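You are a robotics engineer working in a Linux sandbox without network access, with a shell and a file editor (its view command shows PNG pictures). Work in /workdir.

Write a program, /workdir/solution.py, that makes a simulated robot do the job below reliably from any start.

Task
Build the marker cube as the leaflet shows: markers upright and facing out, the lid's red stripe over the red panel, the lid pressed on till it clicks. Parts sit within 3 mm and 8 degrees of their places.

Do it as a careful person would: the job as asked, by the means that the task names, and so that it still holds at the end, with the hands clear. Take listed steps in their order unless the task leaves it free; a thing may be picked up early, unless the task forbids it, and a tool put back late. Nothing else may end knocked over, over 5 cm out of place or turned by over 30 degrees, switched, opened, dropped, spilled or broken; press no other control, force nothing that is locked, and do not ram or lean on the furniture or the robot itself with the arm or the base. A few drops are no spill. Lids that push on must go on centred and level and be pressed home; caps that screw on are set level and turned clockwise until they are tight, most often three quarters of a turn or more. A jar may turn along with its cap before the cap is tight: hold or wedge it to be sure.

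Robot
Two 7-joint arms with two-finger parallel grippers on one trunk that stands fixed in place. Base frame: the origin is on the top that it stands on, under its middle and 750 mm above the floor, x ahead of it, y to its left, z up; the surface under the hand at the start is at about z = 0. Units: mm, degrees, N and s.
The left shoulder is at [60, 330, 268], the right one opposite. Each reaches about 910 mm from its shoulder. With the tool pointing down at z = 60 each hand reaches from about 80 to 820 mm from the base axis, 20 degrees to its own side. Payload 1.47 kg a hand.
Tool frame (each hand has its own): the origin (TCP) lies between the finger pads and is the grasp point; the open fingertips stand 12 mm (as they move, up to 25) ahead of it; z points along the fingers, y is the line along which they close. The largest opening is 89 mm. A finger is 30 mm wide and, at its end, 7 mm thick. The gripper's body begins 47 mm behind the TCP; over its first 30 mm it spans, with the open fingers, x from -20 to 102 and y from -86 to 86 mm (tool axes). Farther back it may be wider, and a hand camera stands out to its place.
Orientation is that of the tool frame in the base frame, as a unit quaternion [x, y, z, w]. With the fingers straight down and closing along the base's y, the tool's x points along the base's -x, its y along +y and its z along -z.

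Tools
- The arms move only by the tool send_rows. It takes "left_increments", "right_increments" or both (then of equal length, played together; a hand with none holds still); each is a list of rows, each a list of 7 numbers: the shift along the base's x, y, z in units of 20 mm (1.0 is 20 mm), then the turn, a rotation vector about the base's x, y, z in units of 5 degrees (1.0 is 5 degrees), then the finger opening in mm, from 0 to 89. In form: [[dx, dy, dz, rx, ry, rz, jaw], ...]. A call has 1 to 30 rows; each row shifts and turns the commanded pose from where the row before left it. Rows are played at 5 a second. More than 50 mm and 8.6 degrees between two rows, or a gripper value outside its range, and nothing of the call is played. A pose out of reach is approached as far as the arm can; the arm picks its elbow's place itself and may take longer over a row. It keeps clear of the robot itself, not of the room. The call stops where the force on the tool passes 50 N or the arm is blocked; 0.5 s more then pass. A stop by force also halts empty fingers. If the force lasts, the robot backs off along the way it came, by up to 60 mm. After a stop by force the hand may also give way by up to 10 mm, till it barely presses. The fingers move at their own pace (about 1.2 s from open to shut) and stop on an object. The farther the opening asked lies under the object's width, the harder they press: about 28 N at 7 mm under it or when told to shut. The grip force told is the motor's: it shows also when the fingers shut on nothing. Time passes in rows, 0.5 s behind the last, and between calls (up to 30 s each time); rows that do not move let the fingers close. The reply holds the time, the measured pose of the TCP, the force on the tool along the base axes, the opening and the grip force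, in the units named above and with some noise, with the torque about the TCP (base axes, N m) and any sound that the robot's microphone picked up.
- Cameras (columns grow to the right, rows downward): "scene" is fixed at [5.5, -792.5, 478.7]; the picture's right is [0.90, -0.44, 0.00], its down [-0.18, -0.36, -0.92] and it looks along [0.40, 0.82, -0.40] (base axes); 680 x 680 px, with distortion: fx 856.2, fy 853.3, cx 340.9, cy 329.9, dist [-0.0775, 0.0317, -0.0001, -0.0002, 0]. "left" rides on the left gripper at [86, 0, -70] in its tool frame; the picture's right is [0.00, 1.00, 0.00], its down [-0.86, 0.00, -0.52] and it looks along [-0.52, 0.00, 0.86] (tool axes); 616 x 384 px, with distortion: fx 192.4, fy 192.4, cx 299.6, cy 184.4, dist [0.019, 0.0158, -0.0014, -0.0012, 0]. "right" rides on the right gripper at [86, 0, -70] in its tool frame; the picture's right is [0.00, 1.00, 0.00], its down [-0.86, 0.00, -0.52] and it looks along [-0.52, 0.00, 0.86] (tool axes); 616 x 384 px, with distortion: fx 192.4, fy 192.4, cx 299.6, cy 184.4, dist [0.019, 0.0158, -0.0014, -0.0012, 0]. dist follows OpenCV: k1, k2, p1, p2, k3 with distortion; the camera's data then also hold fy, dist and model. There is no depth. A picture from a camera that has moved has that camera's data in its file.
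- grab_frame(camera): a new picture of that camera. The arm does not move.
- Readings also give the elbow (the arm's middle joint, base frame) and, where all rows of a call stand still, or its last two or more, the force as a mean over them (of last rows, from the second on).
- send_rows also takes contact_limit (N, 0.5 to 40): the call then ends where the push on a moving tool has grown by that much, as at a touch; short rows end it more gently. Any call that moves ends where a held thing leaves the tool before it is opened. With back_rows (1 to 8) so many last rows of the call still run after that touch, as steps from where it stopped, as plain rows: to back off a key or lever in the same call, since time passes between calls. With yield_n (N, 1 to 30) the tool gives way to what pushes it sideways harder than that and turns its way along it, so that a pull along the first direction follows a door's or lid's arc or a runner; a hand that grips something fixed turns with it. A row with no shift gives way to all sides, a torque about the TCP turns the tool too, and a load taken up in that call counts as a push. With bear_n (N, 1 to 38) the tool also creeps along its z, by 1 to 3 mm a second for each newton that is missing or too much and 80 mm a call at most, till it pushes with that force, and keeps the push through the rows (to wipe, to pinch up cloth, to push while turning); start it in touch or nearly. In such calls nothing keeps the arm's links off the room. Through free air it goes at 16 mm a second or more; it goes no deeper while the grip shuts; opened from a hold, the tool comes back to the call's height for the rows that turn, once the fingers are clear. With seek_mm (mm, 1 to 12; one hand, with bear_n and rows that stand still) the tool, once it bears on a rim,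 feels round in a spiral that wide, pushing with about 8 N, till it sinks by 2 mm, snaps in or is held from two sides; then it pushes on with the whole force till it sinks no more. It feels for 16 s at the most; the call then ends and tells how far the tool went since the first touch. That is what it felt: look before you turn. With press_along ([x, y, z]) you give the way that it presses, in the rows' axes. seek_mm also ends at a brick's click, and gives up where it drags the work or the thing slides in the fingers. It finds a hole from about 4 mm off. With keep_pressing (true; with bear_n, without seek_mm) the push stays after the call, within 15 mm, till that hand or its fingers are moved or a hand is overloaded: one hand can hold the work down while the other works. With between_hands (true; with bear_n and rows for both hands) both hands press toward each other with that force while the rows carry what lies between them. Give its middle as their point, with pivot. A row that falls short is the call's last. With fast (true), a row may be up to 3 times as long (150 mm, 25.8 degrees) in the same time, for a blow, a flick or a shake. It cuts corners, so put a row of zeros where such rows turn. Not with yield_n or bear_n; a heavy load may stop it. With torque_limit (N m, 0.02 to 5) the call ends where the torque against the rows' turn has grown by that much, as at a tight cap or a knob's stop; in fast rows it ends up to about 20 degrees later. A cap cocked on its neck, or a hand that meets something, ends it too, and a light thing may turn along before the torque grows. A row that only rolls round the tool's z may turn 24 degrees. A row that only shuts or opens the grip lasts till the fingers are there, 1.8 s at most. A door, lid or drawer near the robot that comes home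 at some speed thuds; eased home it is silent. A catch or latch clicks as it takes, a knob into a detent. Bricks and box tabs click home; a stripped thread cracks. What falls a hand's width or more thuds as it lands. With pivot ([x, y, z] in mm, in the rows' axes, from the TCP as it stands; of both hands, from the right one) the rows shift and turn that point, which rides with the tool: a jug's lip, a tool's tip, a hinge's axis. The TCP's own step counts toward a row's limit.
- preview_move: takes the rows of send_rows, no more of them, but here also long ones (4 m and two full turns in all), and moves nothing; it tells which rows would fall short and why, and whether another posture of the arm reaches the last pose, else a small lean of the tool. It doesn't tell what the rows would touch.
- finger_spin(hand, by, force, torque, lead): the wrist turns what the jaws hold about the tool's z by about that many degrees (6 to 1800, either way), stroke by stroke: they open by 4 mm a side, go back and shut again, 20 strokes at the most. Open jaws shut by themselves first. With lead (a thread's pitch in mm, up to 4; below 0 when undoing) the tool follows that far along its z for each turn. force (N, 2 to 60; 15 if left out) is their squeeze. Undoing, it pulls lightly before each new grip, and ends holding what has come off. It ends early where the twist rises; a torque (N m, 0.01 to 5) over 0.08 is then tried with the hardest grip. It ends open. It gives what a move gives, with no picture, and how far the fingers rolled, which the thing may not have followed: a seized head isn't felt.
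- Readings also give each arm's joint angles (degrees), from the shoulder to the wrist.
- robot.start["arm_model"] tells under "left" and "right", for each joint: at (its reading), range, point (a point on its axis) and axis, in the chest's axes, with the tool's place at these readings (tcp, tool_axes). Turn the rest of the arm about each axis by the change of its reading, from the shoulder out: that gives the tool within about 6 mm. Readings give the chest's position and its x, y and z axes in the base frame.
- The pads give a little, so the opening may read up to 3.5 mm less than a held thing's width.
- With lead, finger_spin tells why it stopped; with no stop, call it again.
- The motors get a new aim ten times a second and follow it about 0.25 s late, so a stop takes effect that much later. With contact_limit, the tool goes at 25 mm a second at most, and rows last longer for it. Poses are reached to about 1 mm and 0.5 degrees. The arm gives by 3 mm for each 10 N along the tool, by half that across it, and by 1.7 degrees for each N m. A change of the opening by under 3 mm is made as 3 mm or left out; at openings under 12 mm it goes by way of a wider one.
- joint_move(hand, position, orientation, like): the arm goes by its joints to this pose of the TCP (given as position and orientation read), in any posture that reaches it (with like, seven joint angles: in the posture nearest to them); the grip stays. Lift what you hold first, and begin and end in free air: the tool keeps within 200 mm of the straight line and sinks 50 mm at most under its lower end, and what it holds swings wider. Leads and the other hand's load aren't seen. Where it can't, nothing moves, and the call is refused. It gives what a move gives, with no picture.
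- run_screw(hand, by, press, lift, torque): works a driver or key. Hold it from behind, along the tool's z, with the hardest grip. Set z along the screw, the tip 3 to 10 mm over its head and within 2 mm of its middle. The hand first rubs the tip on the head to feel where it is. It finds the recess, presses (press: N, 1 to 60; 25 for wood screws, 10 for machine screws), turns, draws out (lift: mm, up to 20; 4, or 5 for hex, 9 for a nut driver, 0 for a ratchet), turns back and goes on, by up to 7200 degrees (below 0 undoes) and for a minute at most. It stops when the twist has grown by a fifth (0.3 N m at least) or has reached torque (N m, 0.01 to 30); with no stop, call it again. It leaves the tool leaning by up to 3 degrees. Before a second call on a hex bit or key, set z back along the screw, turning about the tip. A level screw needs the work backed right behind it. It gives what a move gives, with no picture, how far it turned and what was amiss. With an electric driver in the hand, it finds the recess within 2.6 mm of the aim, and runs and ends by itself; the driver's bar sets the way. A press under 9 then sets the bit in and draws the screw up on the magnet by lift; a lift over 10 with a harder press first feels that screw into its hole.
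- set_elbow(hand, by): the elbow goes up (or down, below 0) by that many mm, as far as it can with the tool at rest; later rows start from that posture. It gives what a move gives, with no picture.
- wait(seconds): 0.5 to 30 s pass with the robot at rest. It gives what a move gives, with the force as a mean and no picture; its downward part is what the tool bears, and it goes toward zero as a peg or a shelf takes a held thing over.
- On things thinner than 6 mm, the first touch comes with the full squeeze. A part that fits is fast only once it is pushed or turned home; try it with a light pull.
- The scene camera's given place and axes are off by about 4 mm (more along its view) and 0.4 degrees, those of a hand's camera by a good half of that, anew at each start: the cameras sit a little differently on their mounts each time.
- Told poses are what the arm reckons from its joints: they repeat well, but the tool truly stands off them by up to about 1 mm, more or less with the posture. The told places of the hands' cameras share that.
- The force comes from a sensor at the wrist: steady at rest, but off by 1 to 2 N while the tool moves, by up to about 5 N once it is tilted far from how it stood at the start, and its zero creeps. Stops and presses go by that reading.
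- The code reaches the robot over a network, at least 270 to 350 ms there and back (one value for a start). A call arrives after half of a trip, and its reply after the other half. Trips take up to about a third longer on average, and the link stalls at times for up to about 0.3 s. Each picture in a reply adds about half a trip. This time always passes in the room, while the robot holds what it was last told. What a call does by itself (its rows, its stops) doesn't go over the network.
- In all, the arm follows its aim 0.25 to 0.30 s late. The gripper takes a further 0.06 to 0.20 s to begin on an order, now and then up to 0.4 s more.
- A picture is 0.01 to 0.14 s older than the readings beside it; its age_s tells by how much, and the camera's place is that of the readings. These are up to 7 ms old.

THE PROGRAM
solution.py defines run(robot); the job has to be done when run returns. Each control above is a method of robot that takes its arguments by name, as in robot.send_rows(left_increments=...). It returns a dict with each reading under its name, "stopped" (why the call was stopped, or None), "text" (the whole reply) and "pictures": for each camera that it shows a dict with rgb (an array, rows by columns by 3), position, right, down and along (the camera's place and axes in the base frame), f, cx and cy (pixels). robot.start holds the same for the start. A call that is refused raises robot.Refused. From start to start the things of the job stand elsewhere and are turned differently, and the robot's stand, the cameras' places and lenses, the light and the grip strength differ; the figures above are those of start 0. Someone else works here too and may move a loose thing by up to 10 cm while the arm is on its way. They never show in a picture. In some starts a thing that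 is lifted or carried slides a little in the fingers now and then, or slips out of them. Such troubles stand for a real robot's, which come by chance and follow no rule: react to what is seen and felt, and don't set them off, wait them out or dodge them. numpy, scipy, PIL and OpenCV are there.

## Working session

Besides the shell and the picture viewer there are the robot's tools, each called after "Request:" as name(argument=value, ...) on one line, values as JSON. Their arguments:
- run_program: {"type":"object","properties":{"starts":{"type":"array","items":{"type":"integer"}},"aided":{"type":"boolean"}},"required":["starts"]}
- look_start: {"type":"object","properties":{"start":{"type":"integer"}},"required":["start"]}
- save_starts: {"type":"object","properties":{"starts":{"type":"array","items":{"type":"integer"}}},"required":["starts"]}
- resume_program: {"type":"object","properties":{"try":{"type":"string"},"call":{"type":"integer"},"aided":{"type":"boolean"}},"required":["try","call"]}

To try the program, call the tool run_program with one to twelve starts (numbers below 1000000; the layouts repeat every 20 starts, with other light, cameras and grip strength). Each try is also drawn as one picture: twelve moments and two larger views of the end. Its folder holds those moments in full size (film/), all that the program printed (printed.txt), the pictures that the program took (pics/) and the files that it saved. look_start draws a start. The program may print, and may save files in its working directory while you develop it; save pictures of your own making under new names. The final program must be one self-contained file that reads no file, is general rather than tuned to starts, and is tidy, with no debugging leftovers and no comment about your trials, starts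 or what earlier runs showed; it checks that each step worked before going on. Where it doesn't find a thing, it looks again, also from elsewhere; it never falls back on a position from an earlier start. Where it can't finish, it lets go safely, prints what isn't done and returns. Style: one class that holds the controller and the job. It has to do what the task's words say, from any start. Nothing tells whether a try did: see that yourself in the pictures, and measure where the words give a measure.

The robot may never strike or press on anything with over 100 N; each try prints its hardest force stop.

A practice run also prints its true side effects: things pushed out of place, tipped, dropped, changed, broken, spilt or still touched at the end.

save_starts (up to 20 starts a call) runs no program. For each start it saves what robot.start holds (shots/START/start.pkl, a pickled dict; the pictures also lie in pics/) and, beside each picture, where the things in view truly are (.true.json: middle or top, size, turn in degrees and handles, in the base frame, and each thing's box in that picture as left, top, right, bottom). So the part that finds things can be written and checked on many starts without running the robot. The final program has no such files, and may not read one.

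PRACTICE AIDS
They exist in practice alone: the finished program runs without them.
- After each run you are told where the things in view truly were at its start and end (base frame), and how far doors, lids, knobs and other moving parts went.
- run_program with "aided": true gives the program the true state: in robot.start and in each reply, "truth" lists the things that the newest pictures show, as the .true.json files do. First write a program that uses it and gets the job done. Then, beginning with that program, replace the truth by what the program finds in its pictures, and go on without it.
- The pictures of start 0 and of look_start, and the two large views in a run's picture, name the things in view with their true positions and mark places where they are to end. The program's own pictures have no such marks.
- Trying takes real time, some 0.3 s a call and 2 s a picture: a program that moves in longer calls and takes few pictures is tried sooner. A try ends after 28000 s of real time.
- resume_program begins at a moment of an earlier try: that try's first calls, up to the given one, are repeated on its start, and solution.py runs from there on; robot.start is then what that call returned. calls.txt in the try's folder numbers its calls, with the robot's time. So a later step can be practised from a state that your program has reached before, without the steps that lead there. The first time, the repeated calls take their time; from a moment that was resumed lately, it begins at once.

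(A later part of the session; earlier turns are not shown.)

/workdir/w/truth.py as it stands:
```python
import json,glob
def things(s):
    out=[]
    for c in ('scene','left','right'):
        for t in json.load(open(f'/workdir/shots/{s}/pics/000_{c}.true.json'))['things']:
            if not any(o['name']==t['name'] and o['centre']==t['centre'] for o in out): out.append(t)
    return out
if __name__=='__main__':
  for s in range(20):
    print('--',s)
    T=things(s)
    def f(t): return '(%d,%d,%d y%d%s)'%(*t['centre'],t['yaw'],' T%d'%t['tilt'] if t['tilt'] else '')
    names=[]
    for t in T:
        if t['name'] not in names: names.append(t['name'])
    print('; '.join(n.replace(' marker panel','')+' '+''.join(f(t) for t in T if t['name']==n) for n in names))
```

```bash
cd /workdir; sed -i "s/t\['yaw'\],' T%d'%t\['tilt'\] if t\['tilt'\]/t.get('yaw',999),' T%d'%t['tilt'] if t.get('tilt')/" w/truth.py; python3 w/truth.py; python3 -c "
import sys; sys.path.insert(0,'w')
from truth import things
seen=set()
for s in range(20):
  for t in things(s):
    k=(t['name'],tuple(t.get('size',())),t.get('tilt'))
    if k not in seen: seen.add(k); print(s,t)
"
```

```text
-- 0
cube base (295,31,51 y144); brass weight (371,292,28 y-125)(340,448,11 y172 T90); corner post (329,386,48 y-98)(321,330,48 y-98)(313,275,48 y-98)(305,220,48 y-98); red (320,-308,45 y-90); blue (210,-308,45 y-90); green (375,-308,45 y-90); yellow (265,-308,45 y-90); cube lid (258,-161,19 y-1); leaflet (525,50,133 y-90); kitting board (290,-240,11 y-90)(257,311,10 y-98); small white box (481,451,34 y-90)
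-- 1
cube base (283,-71,51 y93); brass weight (354,236,28 y-71)(319,295,28 y-126); steel weight (226,175,28 y-67); corner post (400,374,48 y-90)(400,318,48 y-90)(400,262,48 y-90)(400,206,48 y-90); red (370,-358,45 y-90); blue (260,-358,45 y-90); green (425,-358,45 y-90); yellow (315,-358,45 y-90); cube lid (308,-215,19 y-19); leaflet (575,0,133 y-90); kitting board (340,-290,11 y-90)(340,290,10 y-90)
-- 2
cube base (364,-50,51 y86); brass weight (437,236,28 y65)(327,284,28 y-31); steel weight (207,122,28 y-75); corner post (376,311,48 y-87)(379,255,48 y-87)(381,199,48 y-87)(384,143,48 y-87); red (370,-408,45 y-90); blue (260,-408,45 y-90); green (425,-408,45 y-90); yellow (315,-408,45 y-90); cube lid (333,-223,19 y83); leaflet (575,-50,133 y-90); kitting board (340,-340,11 y-90)(320,224,10 y-87)
-- 3
cube base (320,174,51 y-82); brass weight (373,306,20 y-104)(325,586,11 y-176 T90); steel weight (214,394,28 y132); corner post (350,524,48 y-90)(350,468,48 y-90)(350,412,48 y-90)(350,356,48 y-90); red (320,-208,45 y-90); green (375,-208,45 y-90); yellow (265,-208,45 y-90); cube lid (301,-5,17 y-117 T5); leaflet (525,150,133 y-90); small white box (481,551,34 y-90); mailer box lid (740,53,75 y999); kitting board (290,440,10 y-90)
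-- 4
cube base (375,35,51 y14); brass weight (363,352,28 y-11)(464,473,20 y40); steel weight (198,227,11 y-92 T90); corner post (400,424,48 y-90)(400,368,48 y-90)(400,312,48 y-90)(400,256,48 y-90); red (370,-308,45 y-90); blue (260,-308,45 y-90); green (425,-308,45 y-90); yellow (315,-308,45 y-90); cube lid (363,-138,19 y40); leaflet (575,50,133 y-90); kitting board (340,-240,11 y-90)(340,340,10 y-90)
-- 5
cube base (344,57,51 y-55); brass weight (336,234,28 y142)(341,431,28 y-99); steel weight (172,239,20 y103); corner post (400,424,48 y-90)(400,368,48 y-90)(400,312,48 y-90)(400,256,48 y-90); red (371,-316,45 y-88); blue (262,-320,45 y-88); green (426,-314,45 y-88); yellow (316,-318,45 y-88); cube lid (392,-114,17 y96 T7); leaflet (575,50,133 y-90); kitting board (339,-249,11 y-88)(340,340,10 y-90)
-- 6
cube base (318,156,51 y124); brass weight (254,310,28 y68)(246,444,28 y-108); steel weight (162,296,28 y-102); corner post (345,480,48 y-93)(342,424,48 y-93)(339,368,48 y-93)(336,312,48 y-93); red (320,-258,45 y-90); blue (210,-258,45 y-90); green (375,-258,45 y-90); yellow (265,-258,45 y-90); cube lid (317,-74,19 y-40); leaflet (525,100,133 y-90); small white box (481,501,34 y-90); kitting board (281,399,10 y-93)
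-- 7
cube base (313,78,51 y-20); brass weight (377,296,28 y15)(251,252,28 y-12); steel weight (197,239,28 y-151); corner post (349,403,48 y-99)(339,348,48 y-99)(330,293,48 y-99)(321,237,48 y-99); red (320,-308,45 y-90); blue (210,-308,45 y-90); green (375,-308,45 y-90); yellow (265,-308,45 y-90); cube lid (295,-156,19 y-134); leaflet (525,50,133 y-90); kitting board (276,330,10 y-99); small white box (481,451,34 y-90)
-- 8
cube base (331,71,51 y-25); brass weight (363,312,28 y-3)(297,482,11 y179 T90); steel weight (268,330,28 y-56); corner post (400,424,48 y-90)(400,368,48 y-90)(400,312,48 y-90)(400,256,48 y-90); red (370,-308,45 y-90); blue (260,-308,45 y-90); green (425,-308,45 y-90); yellow (315,-308,45 y-90); cube lid (316,-175,19 y104); kitting board (340,340,10 y-90)(340,-240,11 y-90); leaflet (575,50,133 y-90)
-- 9
cube base (313,-95,51 y179); brass weight (438,266,28 y-48)(377,393,11 y-2 T90); steel weight (181,137,11 y-90 T90); corner post (400,324,48 y-90)(400,268,48 y-90)(400,212,48 y-90)(400,156,48 y-90); red (370,-408,45 y-90); blue (260,-408,45 y-90); green (425,-408,45 y-90); yellow (315,-408,45 y-90); cube lid (298,-277,19 y41); leaflet (575,-50,133 y-90); kitting board (340,-340,11 y-90)(340,240,10 y-90)
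-- 10
cube base (363,27,51 y-83); brass weight (437,275,28 y14)(343,474,20 y106); steel weight (265,206,20 y25); corner post (400,424,48 y-90)(400,368,48 y-90)(400,312,48 y-90)(400,256,48 y-90); red (370,-308,45 y-90); blue (260,-308,45 y-90); green (425,-308,45 y-90); yellow (315,-308,45 y-90); cube lid (391,-118,18 y-177 T8); leaflet (575,50,133 y-90); kitting board (340,-240,11 y-90)(340,340,10 y-90)
-- 11
cube base (335,-38,51 y92); brass weight (285,412,28 y127)(443,299,28 y18); steel weight (267,287,28 y-108); corner post (392,391,48 y-90)(393,335,48 y-90)(393,279,48 y-90)(393,223,48 y-90); red (370,-358,45 y-90); blue (260,-358,45 y-90); green (425,-358,45 y-90); yellow (315,-358,45 y-90); cube lid (311,-199,19 y100); leaflet (575,0,133 y-90); kitting board (340,-290,11 y-90)(333,307,10 y-90)
-- 12
cube base (392,97,51 y-112); brass weight (440,223,28 y129)(322,419,28 y-40); steel weight (184,221,11 y89 T90); corner post (402,404,48 y-92)(401,348,48 y-92)(399,292,48 y-92)(397,236,48 y-92); red (370,-308,45 y-90); blue (260,-308,45 y-90); green (425,-308,45 y-90); yellow (315,-308,45 y-90); cube lid (391,-175,19 y-175); leaflet (575,50,133 y-90); kitting board (340,322,10 y-92)(340,-240,11 y-90)
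-- 13
cube base (392,80,51 y13); brass weight (441,369,28 y152)(292,226,28 y-150); steel weight (223,180,11 y2 T90); corner post (400,424,48 y-90)(400,368,48 y-90)(400,312,48 y-90)(400,256,48 y-90); red (370,-308,45 y-90); blue (260,-308,45 y-90); green (425,-308,45 y-90); yellow (315,-308,45 y-90); cube lid (306,-151,19 y86); kitting board (340,-240,11 y-90)(340,340,10 y-90); leaflet (575,50,133 y-90)
-- 14
cube base (311,-26,51 y112); brass weight (345,311,28 y-86)(444,414,28 y72); steel weight (178,254,11 y-92 T90); corner post (385,423,48 y-88)(386,368,48 y-88)(388,312,48 y-88)(390,256,48 y-88); red (370,-308,45 y-90); blue (260,-308,45 y-90); green (425,-308,45 y-90); yellow (315,-308,45 y-90); cube lid (400,-174,19 y3); leaflet (575,50,133 y-90); kitting board (327,338,10 y-88)(340,-240,11 y-90)
-- 15
cube base (324,52,51 y27); brass weight (289,357,28 y-156)(285,449,28 y165); steel weight (157,264,20 y-123); corner post (400,424,48 y-90)(400,368,48 y-90)(400,312,48 y-90)(400,256,48 y-90); red (370,-308,45 y-90); blue (260,-308,45 y-90); green (425,-308,45 y-90); yellow (315,-308,45 y-90); cube lid (354,-128,19 y98); leaflet (575,50,133 y-90); kitting board (340,340,10 y-90); small white box (531,451,34 y-90)
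-- 16
cube base (378,94,51 y78); brass weight (359,472,20 y-70)(449,371,28 y-102); steel weight (207,234,20 y72); corner post (400,424,48 y-90)(400,368,48 y-90)(400,312,48 y-90)(400,256,48 y-90); red (370,-308,45 y-90); blue (260,-308,45 y-90); green (425,-308,45 y-90); yellow (315,-308,45 y-90); cube lid (379,-147,19 y-46); kitting board (340,340,10 y-90); small white box (531,451,34 y-90); leaflet (575,50,133 y-90)
-- 17
cube base (320,-61,51 y-120); brass weight (310,325,28 y-175)(474,311,20 y-147); steel weight (271,404,28 y110); corner post (400,374,48 y-90)(400,318,48 y-90)(400,262,48 y-90)(400,206,48 y-90); red (370,-358,45 y-90); blue (260,-358,45 y-90); green (425,-358,45 y-90); yellow (315,-358,45 y-90); cube lid (350,-232,19 y-90); leaflet (575,0,133 y-90); kitting board (340,-290,11 y-90)(340,290,10 y-90)
-- 18
cube base (323,55,51 y22); brass weight (305,223,28 y119)(427,186,11 y-2 T90); steel weight (272,323,28 y-14); corner post (400,424,48 y-90)(400,368,48 y-90)(400,312,48 y-90)(400,256,48 y-90); red (370,-308,45 y-90); blue (260,-308,45 y-90); green (425,-308,45 y-90); yellow (315,-308,45 y-90); cube lid (385,-156,19 y143); leaflet (575,50,133 y-90); kitting board (340,340,10 y-90)(340,-240,11 y-90)
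-- 19
cube base (314,-26,51 y94); brass weight (310,249,28 y-164)(267,361,28 y89); steel weight (197,196,28 y-16); corner post (348,391,48 y-90)(348,335,48 y-90)(348,279,48 y-90)(348,223,48 y-90); red (320,-358,45 y-90); blue (210,-358,45 y-90); green (375,-358,45 y-90); yellow (265,-358,45 y-90); cube lid (256,-231,19 y116); leaflet (525,0,133 y-90); kitting board (290,-290,11 y-90)(288,307,10 y-90)
0 {'name': 'cube base', 'centre': [295.0, 31.0, 51.0], 'size': [110.0, 110.0, 102.0], 'yaw': 144.0, 'tilt': 0, 'foot_top_z': [0.0, 102.0], 'box': [184, 310, 301, 436]}
0 {'name': 'brass weight', 'centre': [371.0, 292.0, 28.0], 'size': [22.0, 22.0, 40.0], 'yaw': -125.0, 'tilt': 0, 'foot_top_z': [8.0, 48.0], 'box': [222, 287, 238, 317]}
0 {'name': 'brass weight', 'centre': [340.0, 448.0, 11.0], 'size': [22.0, 22.0, 40.0], 'yaw': 172.0, 'tilt': 90, 'foot_top_z': [-4.0, 26.0], 'box': [171, 275, 176, 291]}
0 {'name': 'corner post', 'centre': [329.0, 386.0, 48.0], 'size': [18.0, 18.0, 80.0], 'yaw': -98.0, 'tilt': 0, 'foot_top_z': [8.0, 88.0], 'box': [173, 246, 187, 300]}
0 {'name': 'red marker panel', 'centre': [320.0, -308.0, 45.0], 'size': [82.0, 4.0, 74.0], 'yaw': -90.0, 'tilt': 0, 'foot_top_z': [8.0, 82.0], 'box': [389, 469, 447, 593]}
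0 {'name': 'blue marker panel', 'centre': [210.0, -308.0, 45.0], 'size': [82.0, 4.0, 74.0], 'yaw': -90.0, 'tilt': 0, 'foot_top_z': [8.0, 82.0], 'box': [271, 502, 320, 636]}
0 {'name': 'green marker panel', 'centre': [375.0, -308.0, 45.0], 'size': [82.0, 4.0, 74.0], 'yaw': -90.0, 'tilt': 0, 'foot_top_z': [8.0, 82.0], 'box': [442, 453, 505, 574]}
0 {'name': 'yellow marker panel', 'centre': [265.0, -308.0, 45.0], 'size': [82.0, 4.0, 74.0], 'yaw': -90.0, 'tilt': 0, 'foot_top_z': [8.0, 82.0], 'box': [333, 485, 385, 614]}
0 {'name': 'cube lid', 'centre': [258.0, -161.0, 19.0], 'size': [110.0, 110.0, 21.0], 'yaw': -1.0, 'tilt': 0, 'foot_top_z': [8.0, 29.0], 'box': [207, 448, 356, 543]}
0 {'name': 'leaflet', 'centre': [525.0, 50.0, 133.0], 'size': [420.0, 193.0, 265.0], 'yaw': -90.0, 'tilt': 0, 'foot_top_z': [0.0, 265.0], 'box': [276, 129, 574, 460]}
0 {'name': 'kitting board', 'centre': [290.0, -240.0, 11.0], 'size': [240.0, 240.0, 22.0], 'yaw': -90.0, 'tilt': 0, 'foot_top_z': [0.0, 22.0], 'box': [180, 441, 537, 670]}
0 {'name': 'kitting board', 'centre': [257.0, 311.0, 10.0], 'size': [240.0, 240.0, 20.0], 'yaw': -98.0, 'tilt': 0, 'foot_top_z': [0.0, 20.0], 'box': [147, 287, 251, 362]}
0 {'name': 'small white box', 'centre': [481.0, 451.0, 34.0], 'size': [68.0, 68.0, 68.0], 'yaw': -90.0, 'tilt': 0, 'foot_top_z': [0.0, 68.0], 'box': [233, 228, 288, 284]}
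1 {'name': 'steel weight', 'centre': [226.0, 175.0, 28.0], 'size': [22.0, 22.0, 40.0], 'yaw': -67.0, 'tilt': 0, 'foot_top_z': [8.0, 48.0]}
3 {'name': 'cube lid', 'centre': [301.0, -5.0, 17.0], 'size': [110.0, 110.0, 21.0], 'yaw': -117.0, 'tilt': 5, 'foot_top_z': [0.0, 34.0], 'box': [343, 318, 442, 369]}
3 {'name': 'mailer box lid', 'centre': [740.0, 53.0, 75.0], 'handles': [[631.0, 55.0, 30.0]], 'moves': 'turns', 'axis': [0.02, 1.0, 0.0], 'pivot': [909.0, 49.0, 82.0], 'now': -0.0, 'shut_open': [0.0, 125.0], 'box': [-18, 251, 122, 367]}
4 {'name': 'steel weight', 'centre': [198.0, 227.0, 11.0], 'size': [22.0, 22.0, 40.0], 'yaw': -92.0, 'tilt': 90, 'foot_top_z': [-2.0, 24.0], 'box': [442, 429, 473, 449]}
5 {'name': 'cube lid', 'centre': [392.0, -114.0, 17.0], 'size': [110.0, 110.0, 21.0], 'yaw': 96.0, 'tilt': 7, 'foot_top_z': [0.0, 34.0], 'box': [331, 433, 476, 489]}
10 {'name': 'cube lid', 'centre': [391.0, -118.0, 18.0], 'size': [110.0, 110.0, 21.0], 'yaw': -177.0, 'tilt': 8, 'foot_top_z': [0.0, 37.0], 'box': [349, 415, 485, 487]}
```

View /workdir/w/scenes2.png

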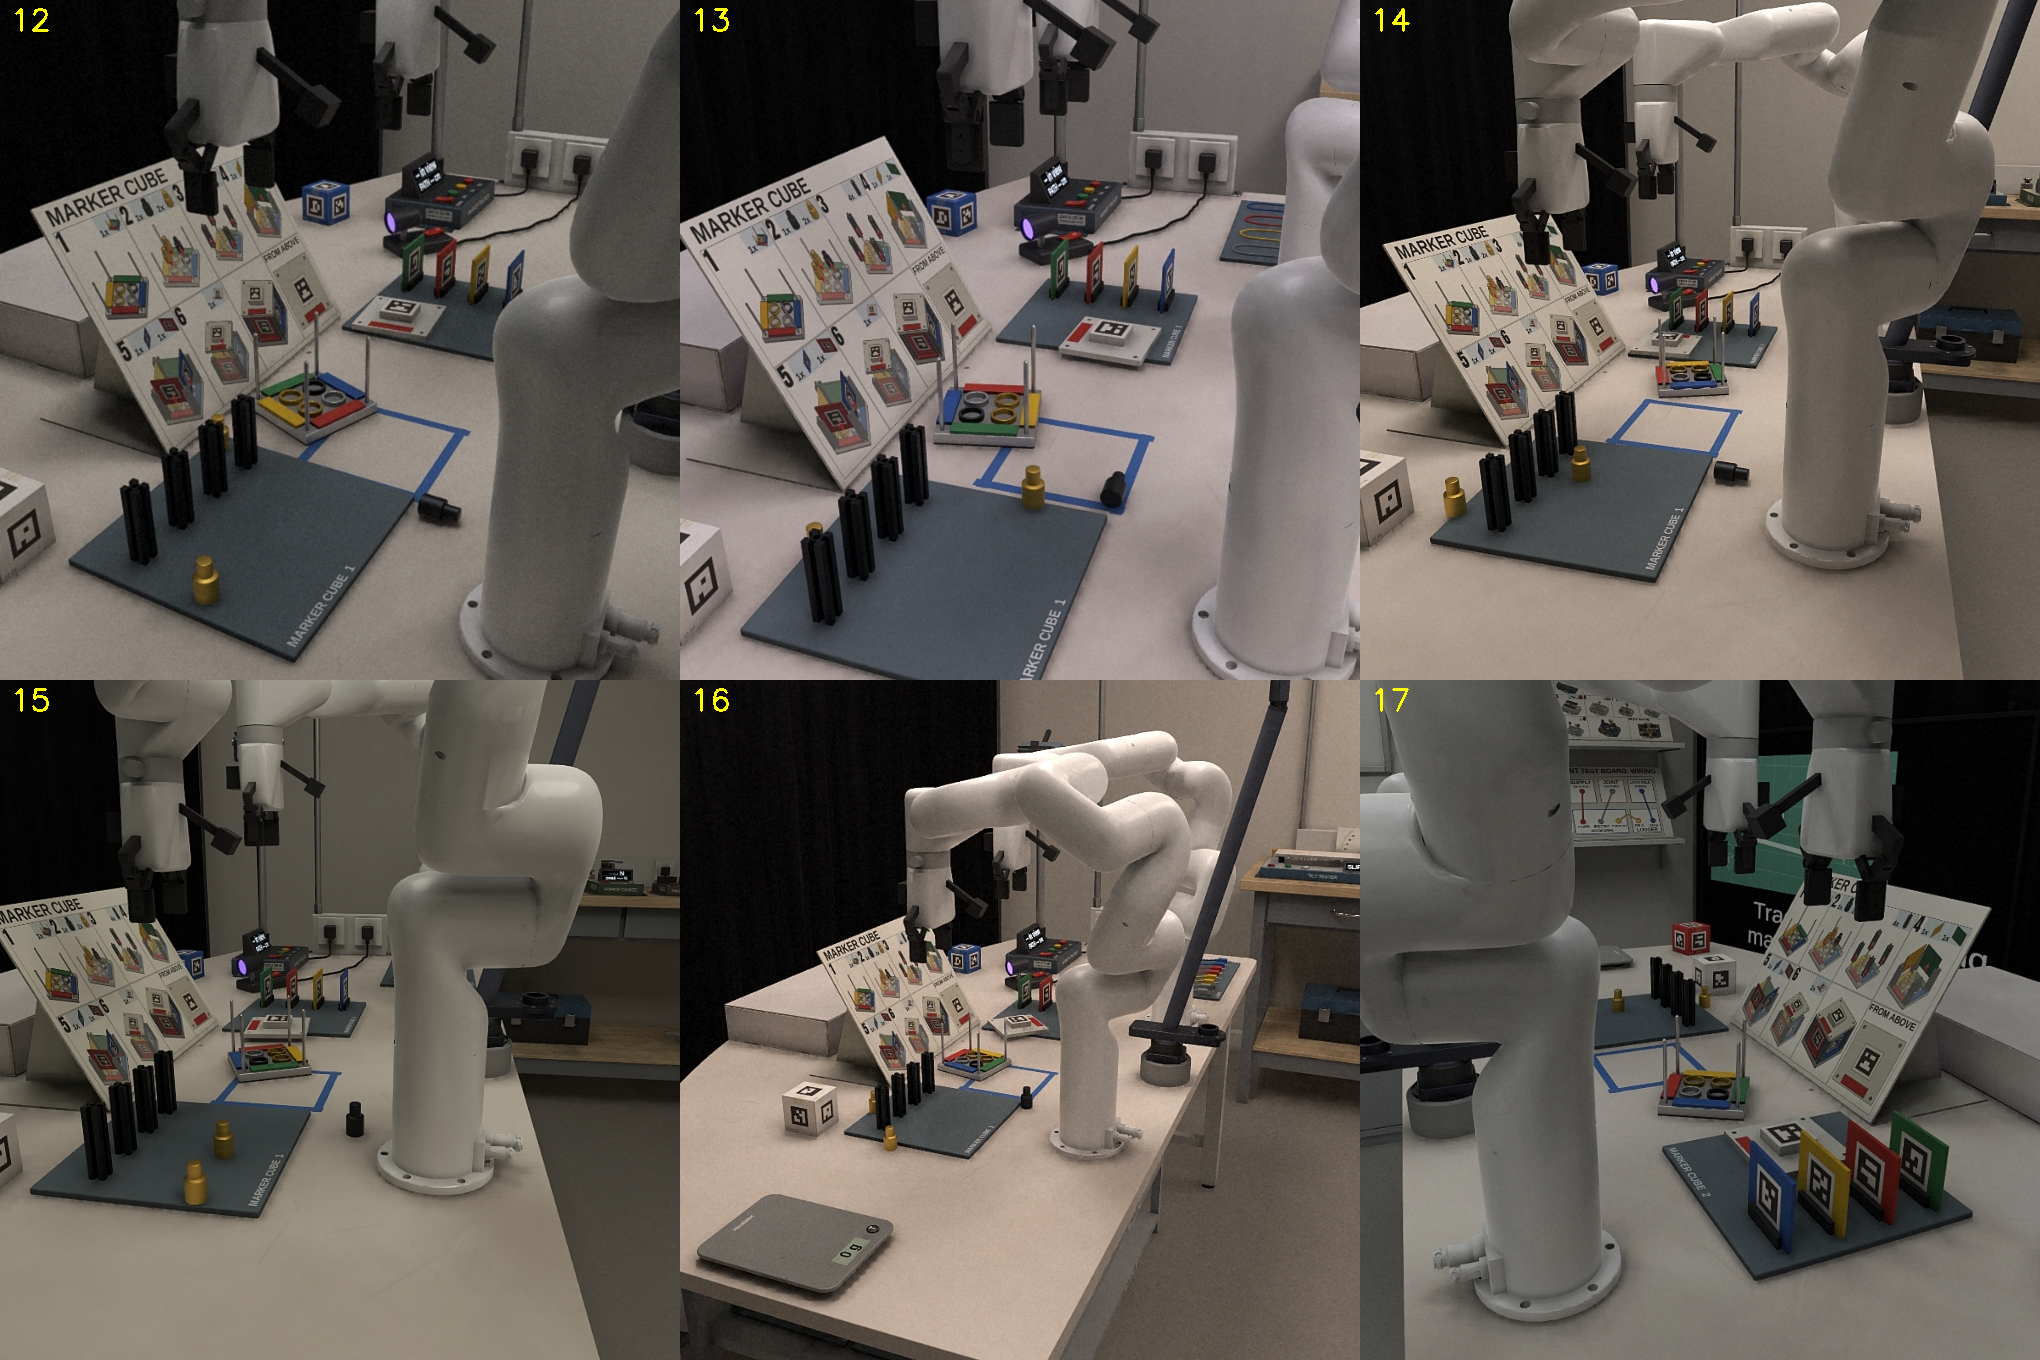

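```bash
cd /workdir; cat > w/exlib.py <<'E'
import numpy as np, cv2, pickle, time
from scipy.spatial.transform import Rotation as Rot
DOWN = Rot.from_quat([0,1,0,0])
def ori(yaw=0, pitch=0, roll=0):
    # pitch>0: fingers point toward tool's -x side (forward at yaw 0)
    return Rot.from_euler('z',yaw,degrees=True)*Rot.from_euler('y',-pitch,degrees=True)*Rot.from_euler('x',roll,degrees=True)*DOWN
class X:
    def __init__(s,robot):
        s.r=robot; s.last=robot.start; s.jaw={h:89 if robot.start[h+'_opening']>85 else robot.start[h+'_opening'] for h in ('left','right')}; s.n=0
    def pose(s,h):
        return np.array(s.last[h+'_position']),Rot.from_quat(s.last[h+'_orientation'])
    def go(s,h,p=None,R=None,jaw=None,step=35,**kw):
        p0,R0=s.pose(h)
        p=p0 if p is None else np.array(p,float); R=R0 if R is None else R
        if jaw is not None: s.jaw[h]=jaw
        d=p-p0; w=(R*R0.inv()).as_rotvec(degrees=True)
        n=int(max(1,np.ceil(np.linalg.norm(d)/step),np.ceil(np.linalg.norm(w)/8)))
        rows=[[*(d/n/20),*(w/n/5),s.jaw[h]]]*n
        rows=[list(map(float,r)) for r in rows]
        while rows:
            t=time.time()
            s.last=s.r.send_rows(**{h+'_increments':rows[:30]},**kw); rows=rows[30:]
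            p1,R1=s.pose(h)
            print(h,'t',s.last['time'],'->',p.round(1),'got',p1,'ang err %.2f'%np.degrees((R*R1.inv()).magnitude()),'F',s.last[h+'_ft_force'],'T',s.last[h+'_torque'],'open',s.last[h+'_opening'],s.last[h+'_grasp_force'],'stop',s.last['stopped'],'J',s.last[h+'_joint angles'],list(s.last.get('pictures',{})),'real %.1f'%(time.time()-t))
            if s.last['stopped']: break
        return s.last
    def snap(s,cam,name=None):
        t=time.time()
        r=s.r.grab_frame(camera=cam); s.n+=1
        pickle.dump(r,open(f'snap_{name or s.n}.pkl','wb'))
        print('snap',name or s.n,cam,'real %.1f'%(time.time()-t))
        return r
E
cat > w/e1.py <<'E'
def run(robot):
    import os
    print(os.getcwd(), os.path.exists('/workdir/w'))
    x=X(robot)
    print(robot.start.get('truth'))
    r=x.go('right',[300,-300,330],ori(0))
    print(r['text']); print(r.keys())
    x.go('left',[330,200,330],ori(0))
    # leaflet views
    for y,z,xx in ((150,215,490),(150,120,425),(50,120,425)):
        x.go('left',[xx-60,y,z+40],ori(0,22))
        x.go('left',[xx,y,z],ori(0,22))
        r=x.snap('left')
        x.go('left',[xx-60,y,z+60],ori(0,22))
    print(r['text']); print(r.keys())
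    x.go('left',[300,350,300],ori(0))
    x.go('right',[330,-50,300],ori(0))
    for y,z,xx in ((50,215,490),(-50,215,490),(-50,120,425)):
        x.go('right',[xx-60,y,z+40],ori(0,22))
        x.go('right',[xx,y,z],ori(0,22))
        r=x.snap('right')
        x.go('right',[xx-60,y,z+60],ori(0,22))
    x.go('right',[330,31,200],ori(0))
    x.go('right',[295,31,130],ori(0))
    x.snap('right')
    x.go('right',[330,31,135],ori(0,-15))
    x.snap('right')
    x.go('right',[258,-161,200],ori(0))
    x.go('right',[258,-161,70],ori(0))
    x.snap('right')
    x.go('right',[258,-161,200],ori(0))
    x.go('right',[240,-308,130],ori(0))
    x.snap('right')
    x.go('right',[350,-308,130],ori(0))
    x.snap('right')
    x.go('left',[320,300,130],ori(0))
    x.snap('left')
    x.go('left',[305,220,110],ori(-8))
    x.snap('left')
    x.go('left',[305,220,250],ori(0))
    x.snap('left')
E
cat w/exlib.py w/e1.py > solution.py
```

```text
(no output)
```

Request:
run_program(starts=[0], aided=true)

```text
start 0: the program ran to its end; ended at 63 s after 47 calls; force stops 0; side effects: none; picture: runs/002_start0/film.png
truly, at the start (base frame, mm): cube base middle [295.0, 31.0, 51.0], turned 144.0 degrees; brass weight middle [371.0, 292.0, 28.0], turned -125.0 degrees; brass weight middle [340.0, 448.0, 11.0], turned 172.0 degrees; corner post middle [329.0, 386.0, 48.0], turned -98.0 degrees; corner post middle [321.0, 330.0, 48.0], turned -98.0 degrees; corner post middle [313.0, 275.0, 48.0], turned -98.0 degrees; corner post middle [305.0, 220.0, 48.0], turned -98.0 degrees; red marker panel middle [320.0, -308.0, 45.0], turned -90.0 degrees; blue marker panel middle [210.0, -308.0, 45.0], turned -90.0 degrees; green marker panel middle [375.0, -308.0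, 45.0], turned -90.0 degrees; yellow marker panel middle [265.0, -308.0, 45.0], turned -90.0 degrees; cube lid middle [258.0, -161.0, 19.0], turned -1.0 degrees; leaflet middle [525.0, 50.0, 133.0], turned -90.0 degrees; kitting board middle [290.0, -240.0, 11.0], turned -90.0 degrees; kitting board middle [257.0, 311.0, 10.0], turned -98.0 degrees; small white box middle [481.0, 451.0, 34.0], turned -90.0 degrees
truly, at the end (base frame, mm): cube base middle [295.0, 31.0, 51.0], turned 144.0 degrees; brass weight middle [371.0, 292.0, 28.0], turned -125.0 degrees; brass weight middle [340.0, 448.0, 11.0], turned 172.0 degrees; steel weight middle [157.0, 207.0, 28.0], turned -179.0 degrees; corner post middle [329.0, 386.0, 48.0], turned -98.0 degrees; corner post middle [321.0, 330.0, 48.0], turned -98.0 degrees; corner post middle [313.0, 275.0, 48.0], turned -98.0 degrees; corner post middle [305.0, 220.0, 48.0], turned -98.0 degrees; red marker panel middle [320.0, -308.0, 45.0], turned -90.0 degrees; blue marker panel middle [210.0, -308.0, 45.0], turned -90.0 degrees; green marker panel middle [375.0, -308.0, 45.0], turned -90.0 degrees; yellow marker panel middle [265.0, -308.0, 45.0], turned -90.0 degrees; cube lid middle [258.0, -161.0, 19.0], turned -1.0 degrees; kitting board middle [290.0, -240.0, 11.0], turned -90.0 degrees; violet test lamp middle [436.0, -486.0, 42.0], turned 142.0 degrees; test lamp switch middle [417.0, -511.0, 30.0], turned to 7.0 degrees (shut -7.0, open 7.0)
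truly, parts that move: mailer box lid turns from 0 (shut) to 125 (open) degrees: -0 at the start, -0 to -0 on the way, -0 at the end; test lamp switch turns from -7 (shut) to 7 (open) degrees: 7 at the start, 7 to 7 on the way, 7 at the end
err 0.16 F [-0.5, 0.6, -0.3] T [-0.1, -0.06, -0.05] open 88.8 0.1 stop None J [75.1, -17.2, -25.9, 145.7, -38.0, 41.1, -103.4] [] real 1.0
right t 41.0 -> [330.  31. 200.] got [329.9  31.  200. ] ang err 0.57 F [0.6, 0.0, 0.4] T [0.02, 0.09, 0.01] open 88.8 0.1 stop None J [83.6, -1.9, -30.0, 123.6, -1.4, 58.3, -125.2] [] real 0.8
right t 42.5 -> [295.  31. 130.] got [294.7  30.8 130.6] ang err 0.26 F [0.1, 0.0, 0.2] T [0.01, 0.02, 0.0] open 88.8 0.1 stop None J [84.1, 0.3, -27.1, 134.0, 0.1, 45.5, -123.1] [] real 0.9
snap 7 right real 0.8
right t 44.4 -> [330.  31. 135.] got [330.2  31.5 134.2] ang err 0.48 F [0.5, -0.7, 0.2] T [0.09, 0.05, -0.02] open 88.8 0.0 stop None J [80.8, 12.8, -34.5, 118.7, 20.7, 63.1, -145.3] [] real 1.2
snap 8 right real 0.8
right t 47.2 -> [ 258. -161.  200.] got [ 258.5 -162.   199.8] ang err 0.43 F [-0.2, -0.1, 0.0] T [0.01, -0.01, 0.0] open 88.8 0.0 stop None J [68.0, -47.0, -24.4, 156.8, -19.2, 68.4, -121.8] [] real 1.4
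right t 48.9 -> [ 258. -161.   70.] got [ 257.5 -161.2   70.7] ang err 0.54 F [-0.1, -0.3, 0.2] T [0.04, 0.0, 0.01] open 88.8 0.1 stop None J [68.0, -27.4, -33.3, 168.9, -24.8, 37.5, -122.5] [] real 1.0
snap 9 right real 1.3
right t 51.0 -> [ 258. -161.  200.] got [ 258.3 -160.6  199.7] ang err 0.41 F [0.0, 0.1, 0.0] T [0.0, 0.01, 0.01] open 88.8 0.0 stop None J [68.4, -47.0, -24.7, 156.7, -19.1, 68.2, -121.8] [] real 1.0
right t 52.9 -> [ 240. -308.  130.] got [ 239.4 -308.3  129.9] ang err 0.46 F [-0.1, 0.4, 0.1] T [-0.04, -0.01, 0.0] open 88.8 0.1 stop None J [41.2, -73.7, -38.2, 174.9, -37.1, 78.1, -142.1] [] real 1.1
snap 10 right real 0.9
right t 55.1 -> [ 350. -308.  130.] got [ 350.1 -308.4  129.8] ang err 0.26 F [-0.2, -0.1, 0.2] T [0.01, -0.04, 0.0] open 88.8 0.1 stop None J [58.1, -44.6, -54.4, 157.5, -41.4, 60.1, -142.9] [] real 1.1
snap 11 right real 1.5
left t 57.7 -> [320. 300. 130.] got [319.8 300.5 130.1] ang err 0.38 F [0.1, 0.1, 0.4] T [-0.01, 0.04, 0.0] open 88.8 0.0 stop None J [33.4, -39.1, -29.0, 164.2, -22.1, 53.7, -156.3] [] real 1.4
snap 12 left real 1.0
left t 59.6 -> [305. 220. 110.] got [304.7 219.3 110. ] ang err 0.72 F [0.1, -0.1, 0.0] T [0.01, 0.02, 0.01] open 88.8 0.1 stop None J [44.5, -32.3, -22.3, 165.6, -17.2, 45.9, -150.1] [] real 1.0
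snap 13 left real 0.9
left t 61.9 -> [305. 220. 250.] got [305.  220.6 250.6] ang err 0.43 F [0.1, 0.0, 0.3] T [0.01, 0.02, 0.01] open 88.8 0.0 stop None J [44.1, -44.1, -15.9, 148.4, -11.2, 74.8, -144.7] [] real 1.5
snap 14 left real 1.1
```

```bash
cd /workdir; ls -R runs/002_start0 | head -80; head -c 7000 runs/002_start0/printed.txt | cut -c1-900; head -20 runs/002_start0/calls.txt | cut -c1-200
```

```text
runs/002_start0:
calls.txt
film
film.png
pics
printed.txt
snap_1.pkl
snap_10.pkl
snap_11.pkl
snap_12.pkl
snap_13.pkl
snap_14.pkl
snap_2.pkl
snap_3.pkl
snap_4.pkl
snap_5.pkl
snap_6.pkl
snap_7.pkl
snap_8.pkl
snap_9.pkl
solution.py

runs/002_start0/film:
00_0s.png
01_5s.png
02_10s.png
03_15s.png
04_21s.png
05_27s.png
06_38s.png
07_43s.png
08_49s.png
09_55s.png
10_62s.png
11_63s.png

runs/002_start0/pics:
000_left.json
000_left.png
000_right.json
000_right.png
000_scene.json
000_scene.png
006_left.json
006_left.png
011_left.json
011_left.png
016_left.json
016_left.png
024_right.json
024_right.png
029_right.json
029_right.png
034_right.json
034_right.png
038_right.json
038_right.png
041_right.json
041_right.png
045_right.json
045_right.png
048_right.json
048_right.png
051_right.json
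051_right.png
053_left.json
053_left.png
055_left.json
055_left.png
058_left.json
058_left.png
/workdir/runs/002_start0 True
[{'name': 'cube base', 'centre': [295.0, 31.0, 51.0], 'size': [110.0, 110.0, 102.0], 'yaw': 144.0, 'tilt': 0, 'foot_top_z': [0.0, 102.0]}, {'name': 'brass weight', 'centre': [371.0, 292.0, 28.0], 'size': [22.0, 22.0, 40.0], 'yaw': -125.0, 'tilt': 0, 'foot_top_z': [8.0, 48.0]}, {'name': 'brass weight', 'centre': [340.0, 448.0, 11.0], 'size': [22.0, 22.0, 40.0], 'yaw': 172.0, 'tilt': 90, 'foot_top_z': [-4.0, 26.0]}, {'name': 'corner post', 'centre': [329.0, 386.0, 48.0], 'size': [18.0, 18.0, 80.0], 'yaw': -98.0, 'tilt': 0, 'foot_top_z': [8.0, 88.0]}, {'name': 'corner post', 'centre': [321.0, 330.0, 48.0], 'size': [18.0, 18.0, 80.0], 'yaw': -98.0, 'tilt': 0, 'foot_top_z': [8.0, 88.0]}, {'name': 'corner post', 'centre': [313.0, 275.0, 48.0], 'size': [18.0, 18.0, 80.0], 'yaw': -98.0, 'tilt': 0, 'foot_top_z': [8.0, 88.0]}, {'name': 'corner post', 'centre': [305.0, 220.0, 48.0], 'size': [18.0, 
right t 2.0 -> [ 300. -300.  330.] got [ 300.  -300.2  330. ] ang err 0.54 F [0.0, -0.2, 0.0] T [0.03, 0.01, 0.0] open 88.8 0.1 stop None J [62.7, -60.0, -30.0, 136.3, -26.0, 98.6, -137.6] [] real 1.3
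time: 2.0
left_position: [409.1, 216.8, 328.0]
left_orientation: [0.0, 1.0, -0.001, 0.0]
left_ft_force: [0.0, 0.1, 0.0]
left_torque: [-0.03, 0.01, 0.0]
left_opening: 88.8
left_grasp_force: 0.1
left_joint angles: [37.1, -22.7, -15.6, 121.9, -6.0, 80.1, -156.2]
left_elbow: [14.9, 381.1, 558.1]
right_position: [300.0, -300.2, 330.0]
right_orientation: [0.002, 1.0, 0.003, 0.003]
right_ft_force: [0.0, -0.2, 0.0]
right_torque: [0.03, 0.01, 0.0]
right_opening: 88.8
right_grasp_force: 0.1
right_joint angles: [62.7, -60.0, -30.0, 136.3, -26.0, 98.6, -137.6]
right_elbow: [-23.1, -547.2, 453.9]
right joints allow a turn about the tool's z of: [360.0, -110.0]
chest position: [0.0, -0.0, 268.0]
chest axes: [[1.0, -0.0001, 0.0], [0.0001, 1.0, 0.0], [0.0, 0.0, 1.0]]
dict_keys(['stopped', 'text', 'time', 'left_position', 'left_orientation', 'left_ft_force', 'left_torque', 'left_opening', 'left_grasp_force', 'left_joint angles', 'left_elbow', 'right_position', 'right_orientation', 'right_ft_force', 'right_torque', 'right_opening', 'right_grasp_force', 'right_joint angles', 'right_elbow', "right joints allow a turn about the tool's z of", 'chest position', 'chest axes', 'truth', 'pictures'])
left t 3.4 -> [330. 200. 330.] got [329.2 200.  330.5] ang err 0.23 F [-0.1, -0.3, 0.3] T [0.06, 0.0, 0.0] open 88.8 0.1 stop None J [38.2, -35.9, -8.8, 131.5, -5.3, 83.9, -148.4] [] real 0.9
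left t 5.1 -> [430. 150. 255.] got [430.4 150.  254.7] ang err 0.61 F [-0.1, -0.3, -0.1] T [0.03, -0.02, 0.06] open 88.8 0.1 stop None J [35.0, -25.3, -4.3, 143.0, -18.1, 45.0, -138.0] [] real 1.1
left t 6.5 -> [490. 150. 215.] got [490.9 149.9 214.7] ang err 0.37 F [-0.1, -0.5, 0.3] T [0.06, -0.01, 0.08] open 88.8 0.1 stop None J [33.3, -11.7, -7.7, 138.6, -19.7, 34.3, -140.3] [] real 1.8
snap 1 left real 0.9
left t 8.5 -> [430. 150. 275.] got [429.2 150.4 275. ] ang err 0.22 F [0.1, 0.3, 0.2] T [-0.06, 0.01, 0.03] open 88.8 0.0 stop None J [35.3, -27.0, -4.2, 141.3, -17.7, 47.8, -138.6] [] real 1.1
left t 10.1 -> [365. 150. 160.] got [365.  149.8 160.4] ang err 0.26 F [-0.1, 0.0, 0.6] T [0.0, 0.03, 0.05] open 88.8 0.1 stop None J [33.7, -28.7, 1.0, 162.0, -23.7, 30.5, -126.3] [] real 1.1
left t 11.6 -> [425. 150. 120.] got [425.4 150.2 118.9] ang err 0.41 F [0.2, -0.2, 0.0] T [0.02, 0.02, 0.06] open 88.8 0.1 stop None J [27.2, -10.3, -0.6, 154.8, -31.6, 18.4, -125.1] [] real 1.4
snap 2 left real 0.8
left t 13.6 -> [365. 150. 180.] got [364.6 149.4 180.3] ang err 0.44 F [0.0, -0.4, 0.0] T [0.04, -0.01, 0.07] open 88.8 0.0 stop None J [34.9, -31.4, 0.8, 160.2, -22.0, 35.2, -128.4] [] real 1.2
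left t 15.2 -> [365.  50. 160.] got [365.7  50.  160.3] ang err 0.48 F [-0.1, -0.2, 0.2] T [0.03, -0.02, 0.06] open 88.8 0.0 stop None J [35.5, -13.7, 12.1, 148.3, -25.4, 32.6, -111.8] [] real 1.2
left t 16.6 -> [425.  50. 120.] got [425.6  50.5 119.5] ang err 0.15 F [0.2, -0.2, 0.3] T [0.03, 0.03, 0.06] open 88.8 0.1 stop None J [30.3, 0.1, 9.7, 141.9, -34.8, 25.0, -110.0] [] real 1.3
snap 3 left real 0.8
left t 18.6 -> [365.  50. 180.] got [363.7  49.5 181.7] ang err 0.15 F [0.2, -0.3, -0.1] T [0.04, 0.01, 0.07] open 88.8 0.0 stop None J [36.0, -16.6, 12.4, 147.2, -22.1, 36.0, -115.2] [] real 0.8
taken
dict_keys(['stopped', 'text', 'taken', 'truth', 'pictures'])
left t 21.4 -> [300. 350. 300.] got [300.3 349.4 298.4] ang err 0.53 F [-0.2, 0.0, 0.1] T [0.02, -0.02, 0.01] open 88.8 0.1 stop None J [30.1, -53.7, -22.3, 143.2, -17.4, 88.2, -163.2] [] real 1.6
right t 23.9 -> [330. -50. 300.] got [329.9 -49.8 300.3] ang err 0.11 F [0.2, -0.1, 0.0] T [0.01, 0.03, 0.0] open 88.8 0.0 stop None J [80.6, -20.4, -29.4, 122.6, -10.2, 75.6, -124.6] [] real 2.0
right t 25.9 -> [430.  50. 255.] got [429.5  50.1 254.3] ang err 0.48 F [-0.4, 0.4, -0.2] T [-0.06, -0.04, -0.03] open 88.8 0.2 stop None J [79.0, 1.2, -27.6, 116.4, -21.5, 50.7, -116.9] [] real 1.3
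right t 27.4 -> [490.  50. 215.] got [490.6  49.5 214.9] ang err 0.27 F [-0.8, 0.5, -0.1] T [-0.08, -0.09, -0.04] open 88.8 0.0 stop None J [72.9, 11.7, -28.7, 112.1, -14.5, 42.8, -124.9] [] real 0.9
snap 4 right real 1.3
right t 29.3 -> [430.  50. 275.] got [429.1  50.6 274.8] ang err 0.27 F [-0.2, 0.4, -0.5] T [-0.07, -0.04, -0.03] open 88.8 0.0 stop None J [77.5, 0.0, -25.6, 114.3, -21.4, 53.5, -117.0] [] real 1.1
right t 30.8 -> [430. -50. 255.] got [430.3 -49.7 255.4] ang err 0.25 F [-0.7, 0.5, -0.2] T [-0.08, -0.08, -0.04] open 88.8 0.0 stop None J [76.9, -15.2, -31.8, 130.9, -31.0, 50.2, -117.5] [] real 0.9
right t 32.5 -> [490. -50. 215.] got [490.4 -50.
1 2.0 s send_rows
2 3.4 s send_rows
3 5.1 s send_rows
4 6.5 s send_rows
5 6.8 s grab_frame
6 8.5 s send_rows
7 10.1 s send_rows
8 11.6 s send_rows
9 11.9 s grab_frame
10 13.6 s send_rows
11 15.2 s send_rows
12 16.6 s send_rows
13 16.9 s grab_frame
14 18.6 s send_rows
15 21.4 s send_rows
16 23.9 s send_rows
17 25.9 s send_rows
18 27.4 s send_rows
19 27.7 s grab_frame
20 29.3 s send_rows
```

View /workdir/runs/002_start0/film.png

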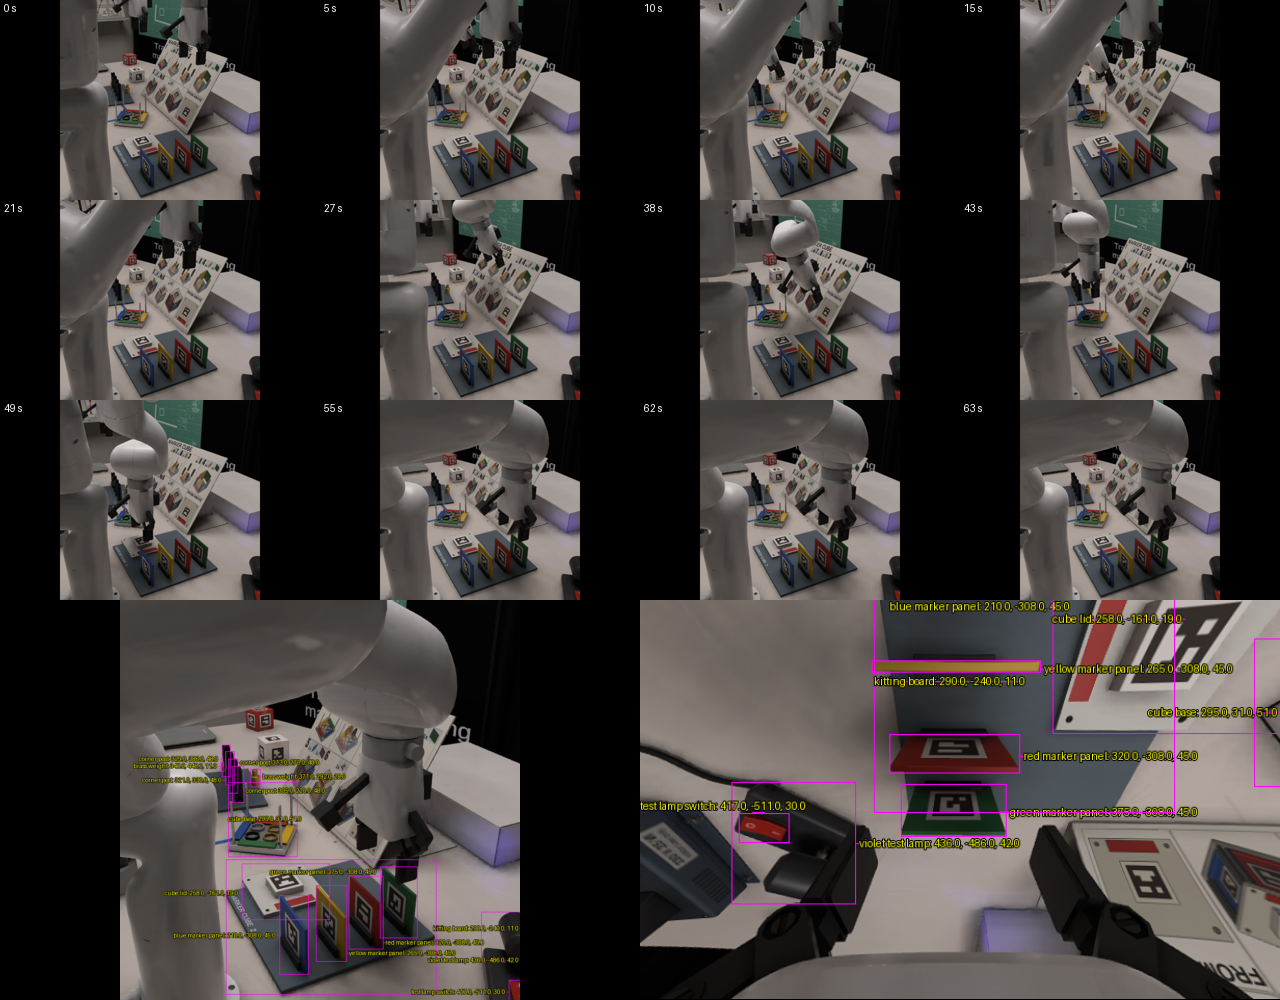

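```bash
cd /workdir; cat > w/mont.py <<'E'
import sys,cv2,numpy as np
def mont(ims,cols,out):
    h=max(i.shape[0] for i in ims); w=max(i.shape[1] for i in ims)
    ims=[cv2.copyMakeBorder(i,0,h-i.shape[0],0,w-i.shape[1],0) for i in ims]
    while len(ims)%cols: ims.append(ims[0]*0)
    cv2.imwrite(out,np.vstack([np.hstack(ims[i:i+cols]) for i in range(0,len(ims),cols)]))
if __name__=='__main__':
    out,cols,sc=sys.argv[1],int(sys.argv[2]),float(sys.argv[3])
    ims=[]
    for f in sys.argv[4:]:
        im=cv2.imread(f)
        if 'scene' not in f and 'film' not in f: im=im[::-1,::-1]
        im=cv2.resize(im,None,fx=sc,fy=sc,interpolation=cv2.INTER_CUBIC)
        cv2.putText(im,f.split('/')[-1][:-4],(5,18),0,0.6,(0,255,255),1)
        ims.append(im)
    mont(ims,cols,out)
E
P=runs/002_start0/pics; python3 w/mont.py w/a.png 2 1.6 $P/006_left.png $P/024_right.png $P/029_right.png $P/011_left.png $P/016_left.png $P/034_right.png
```

```text
(no output)
```

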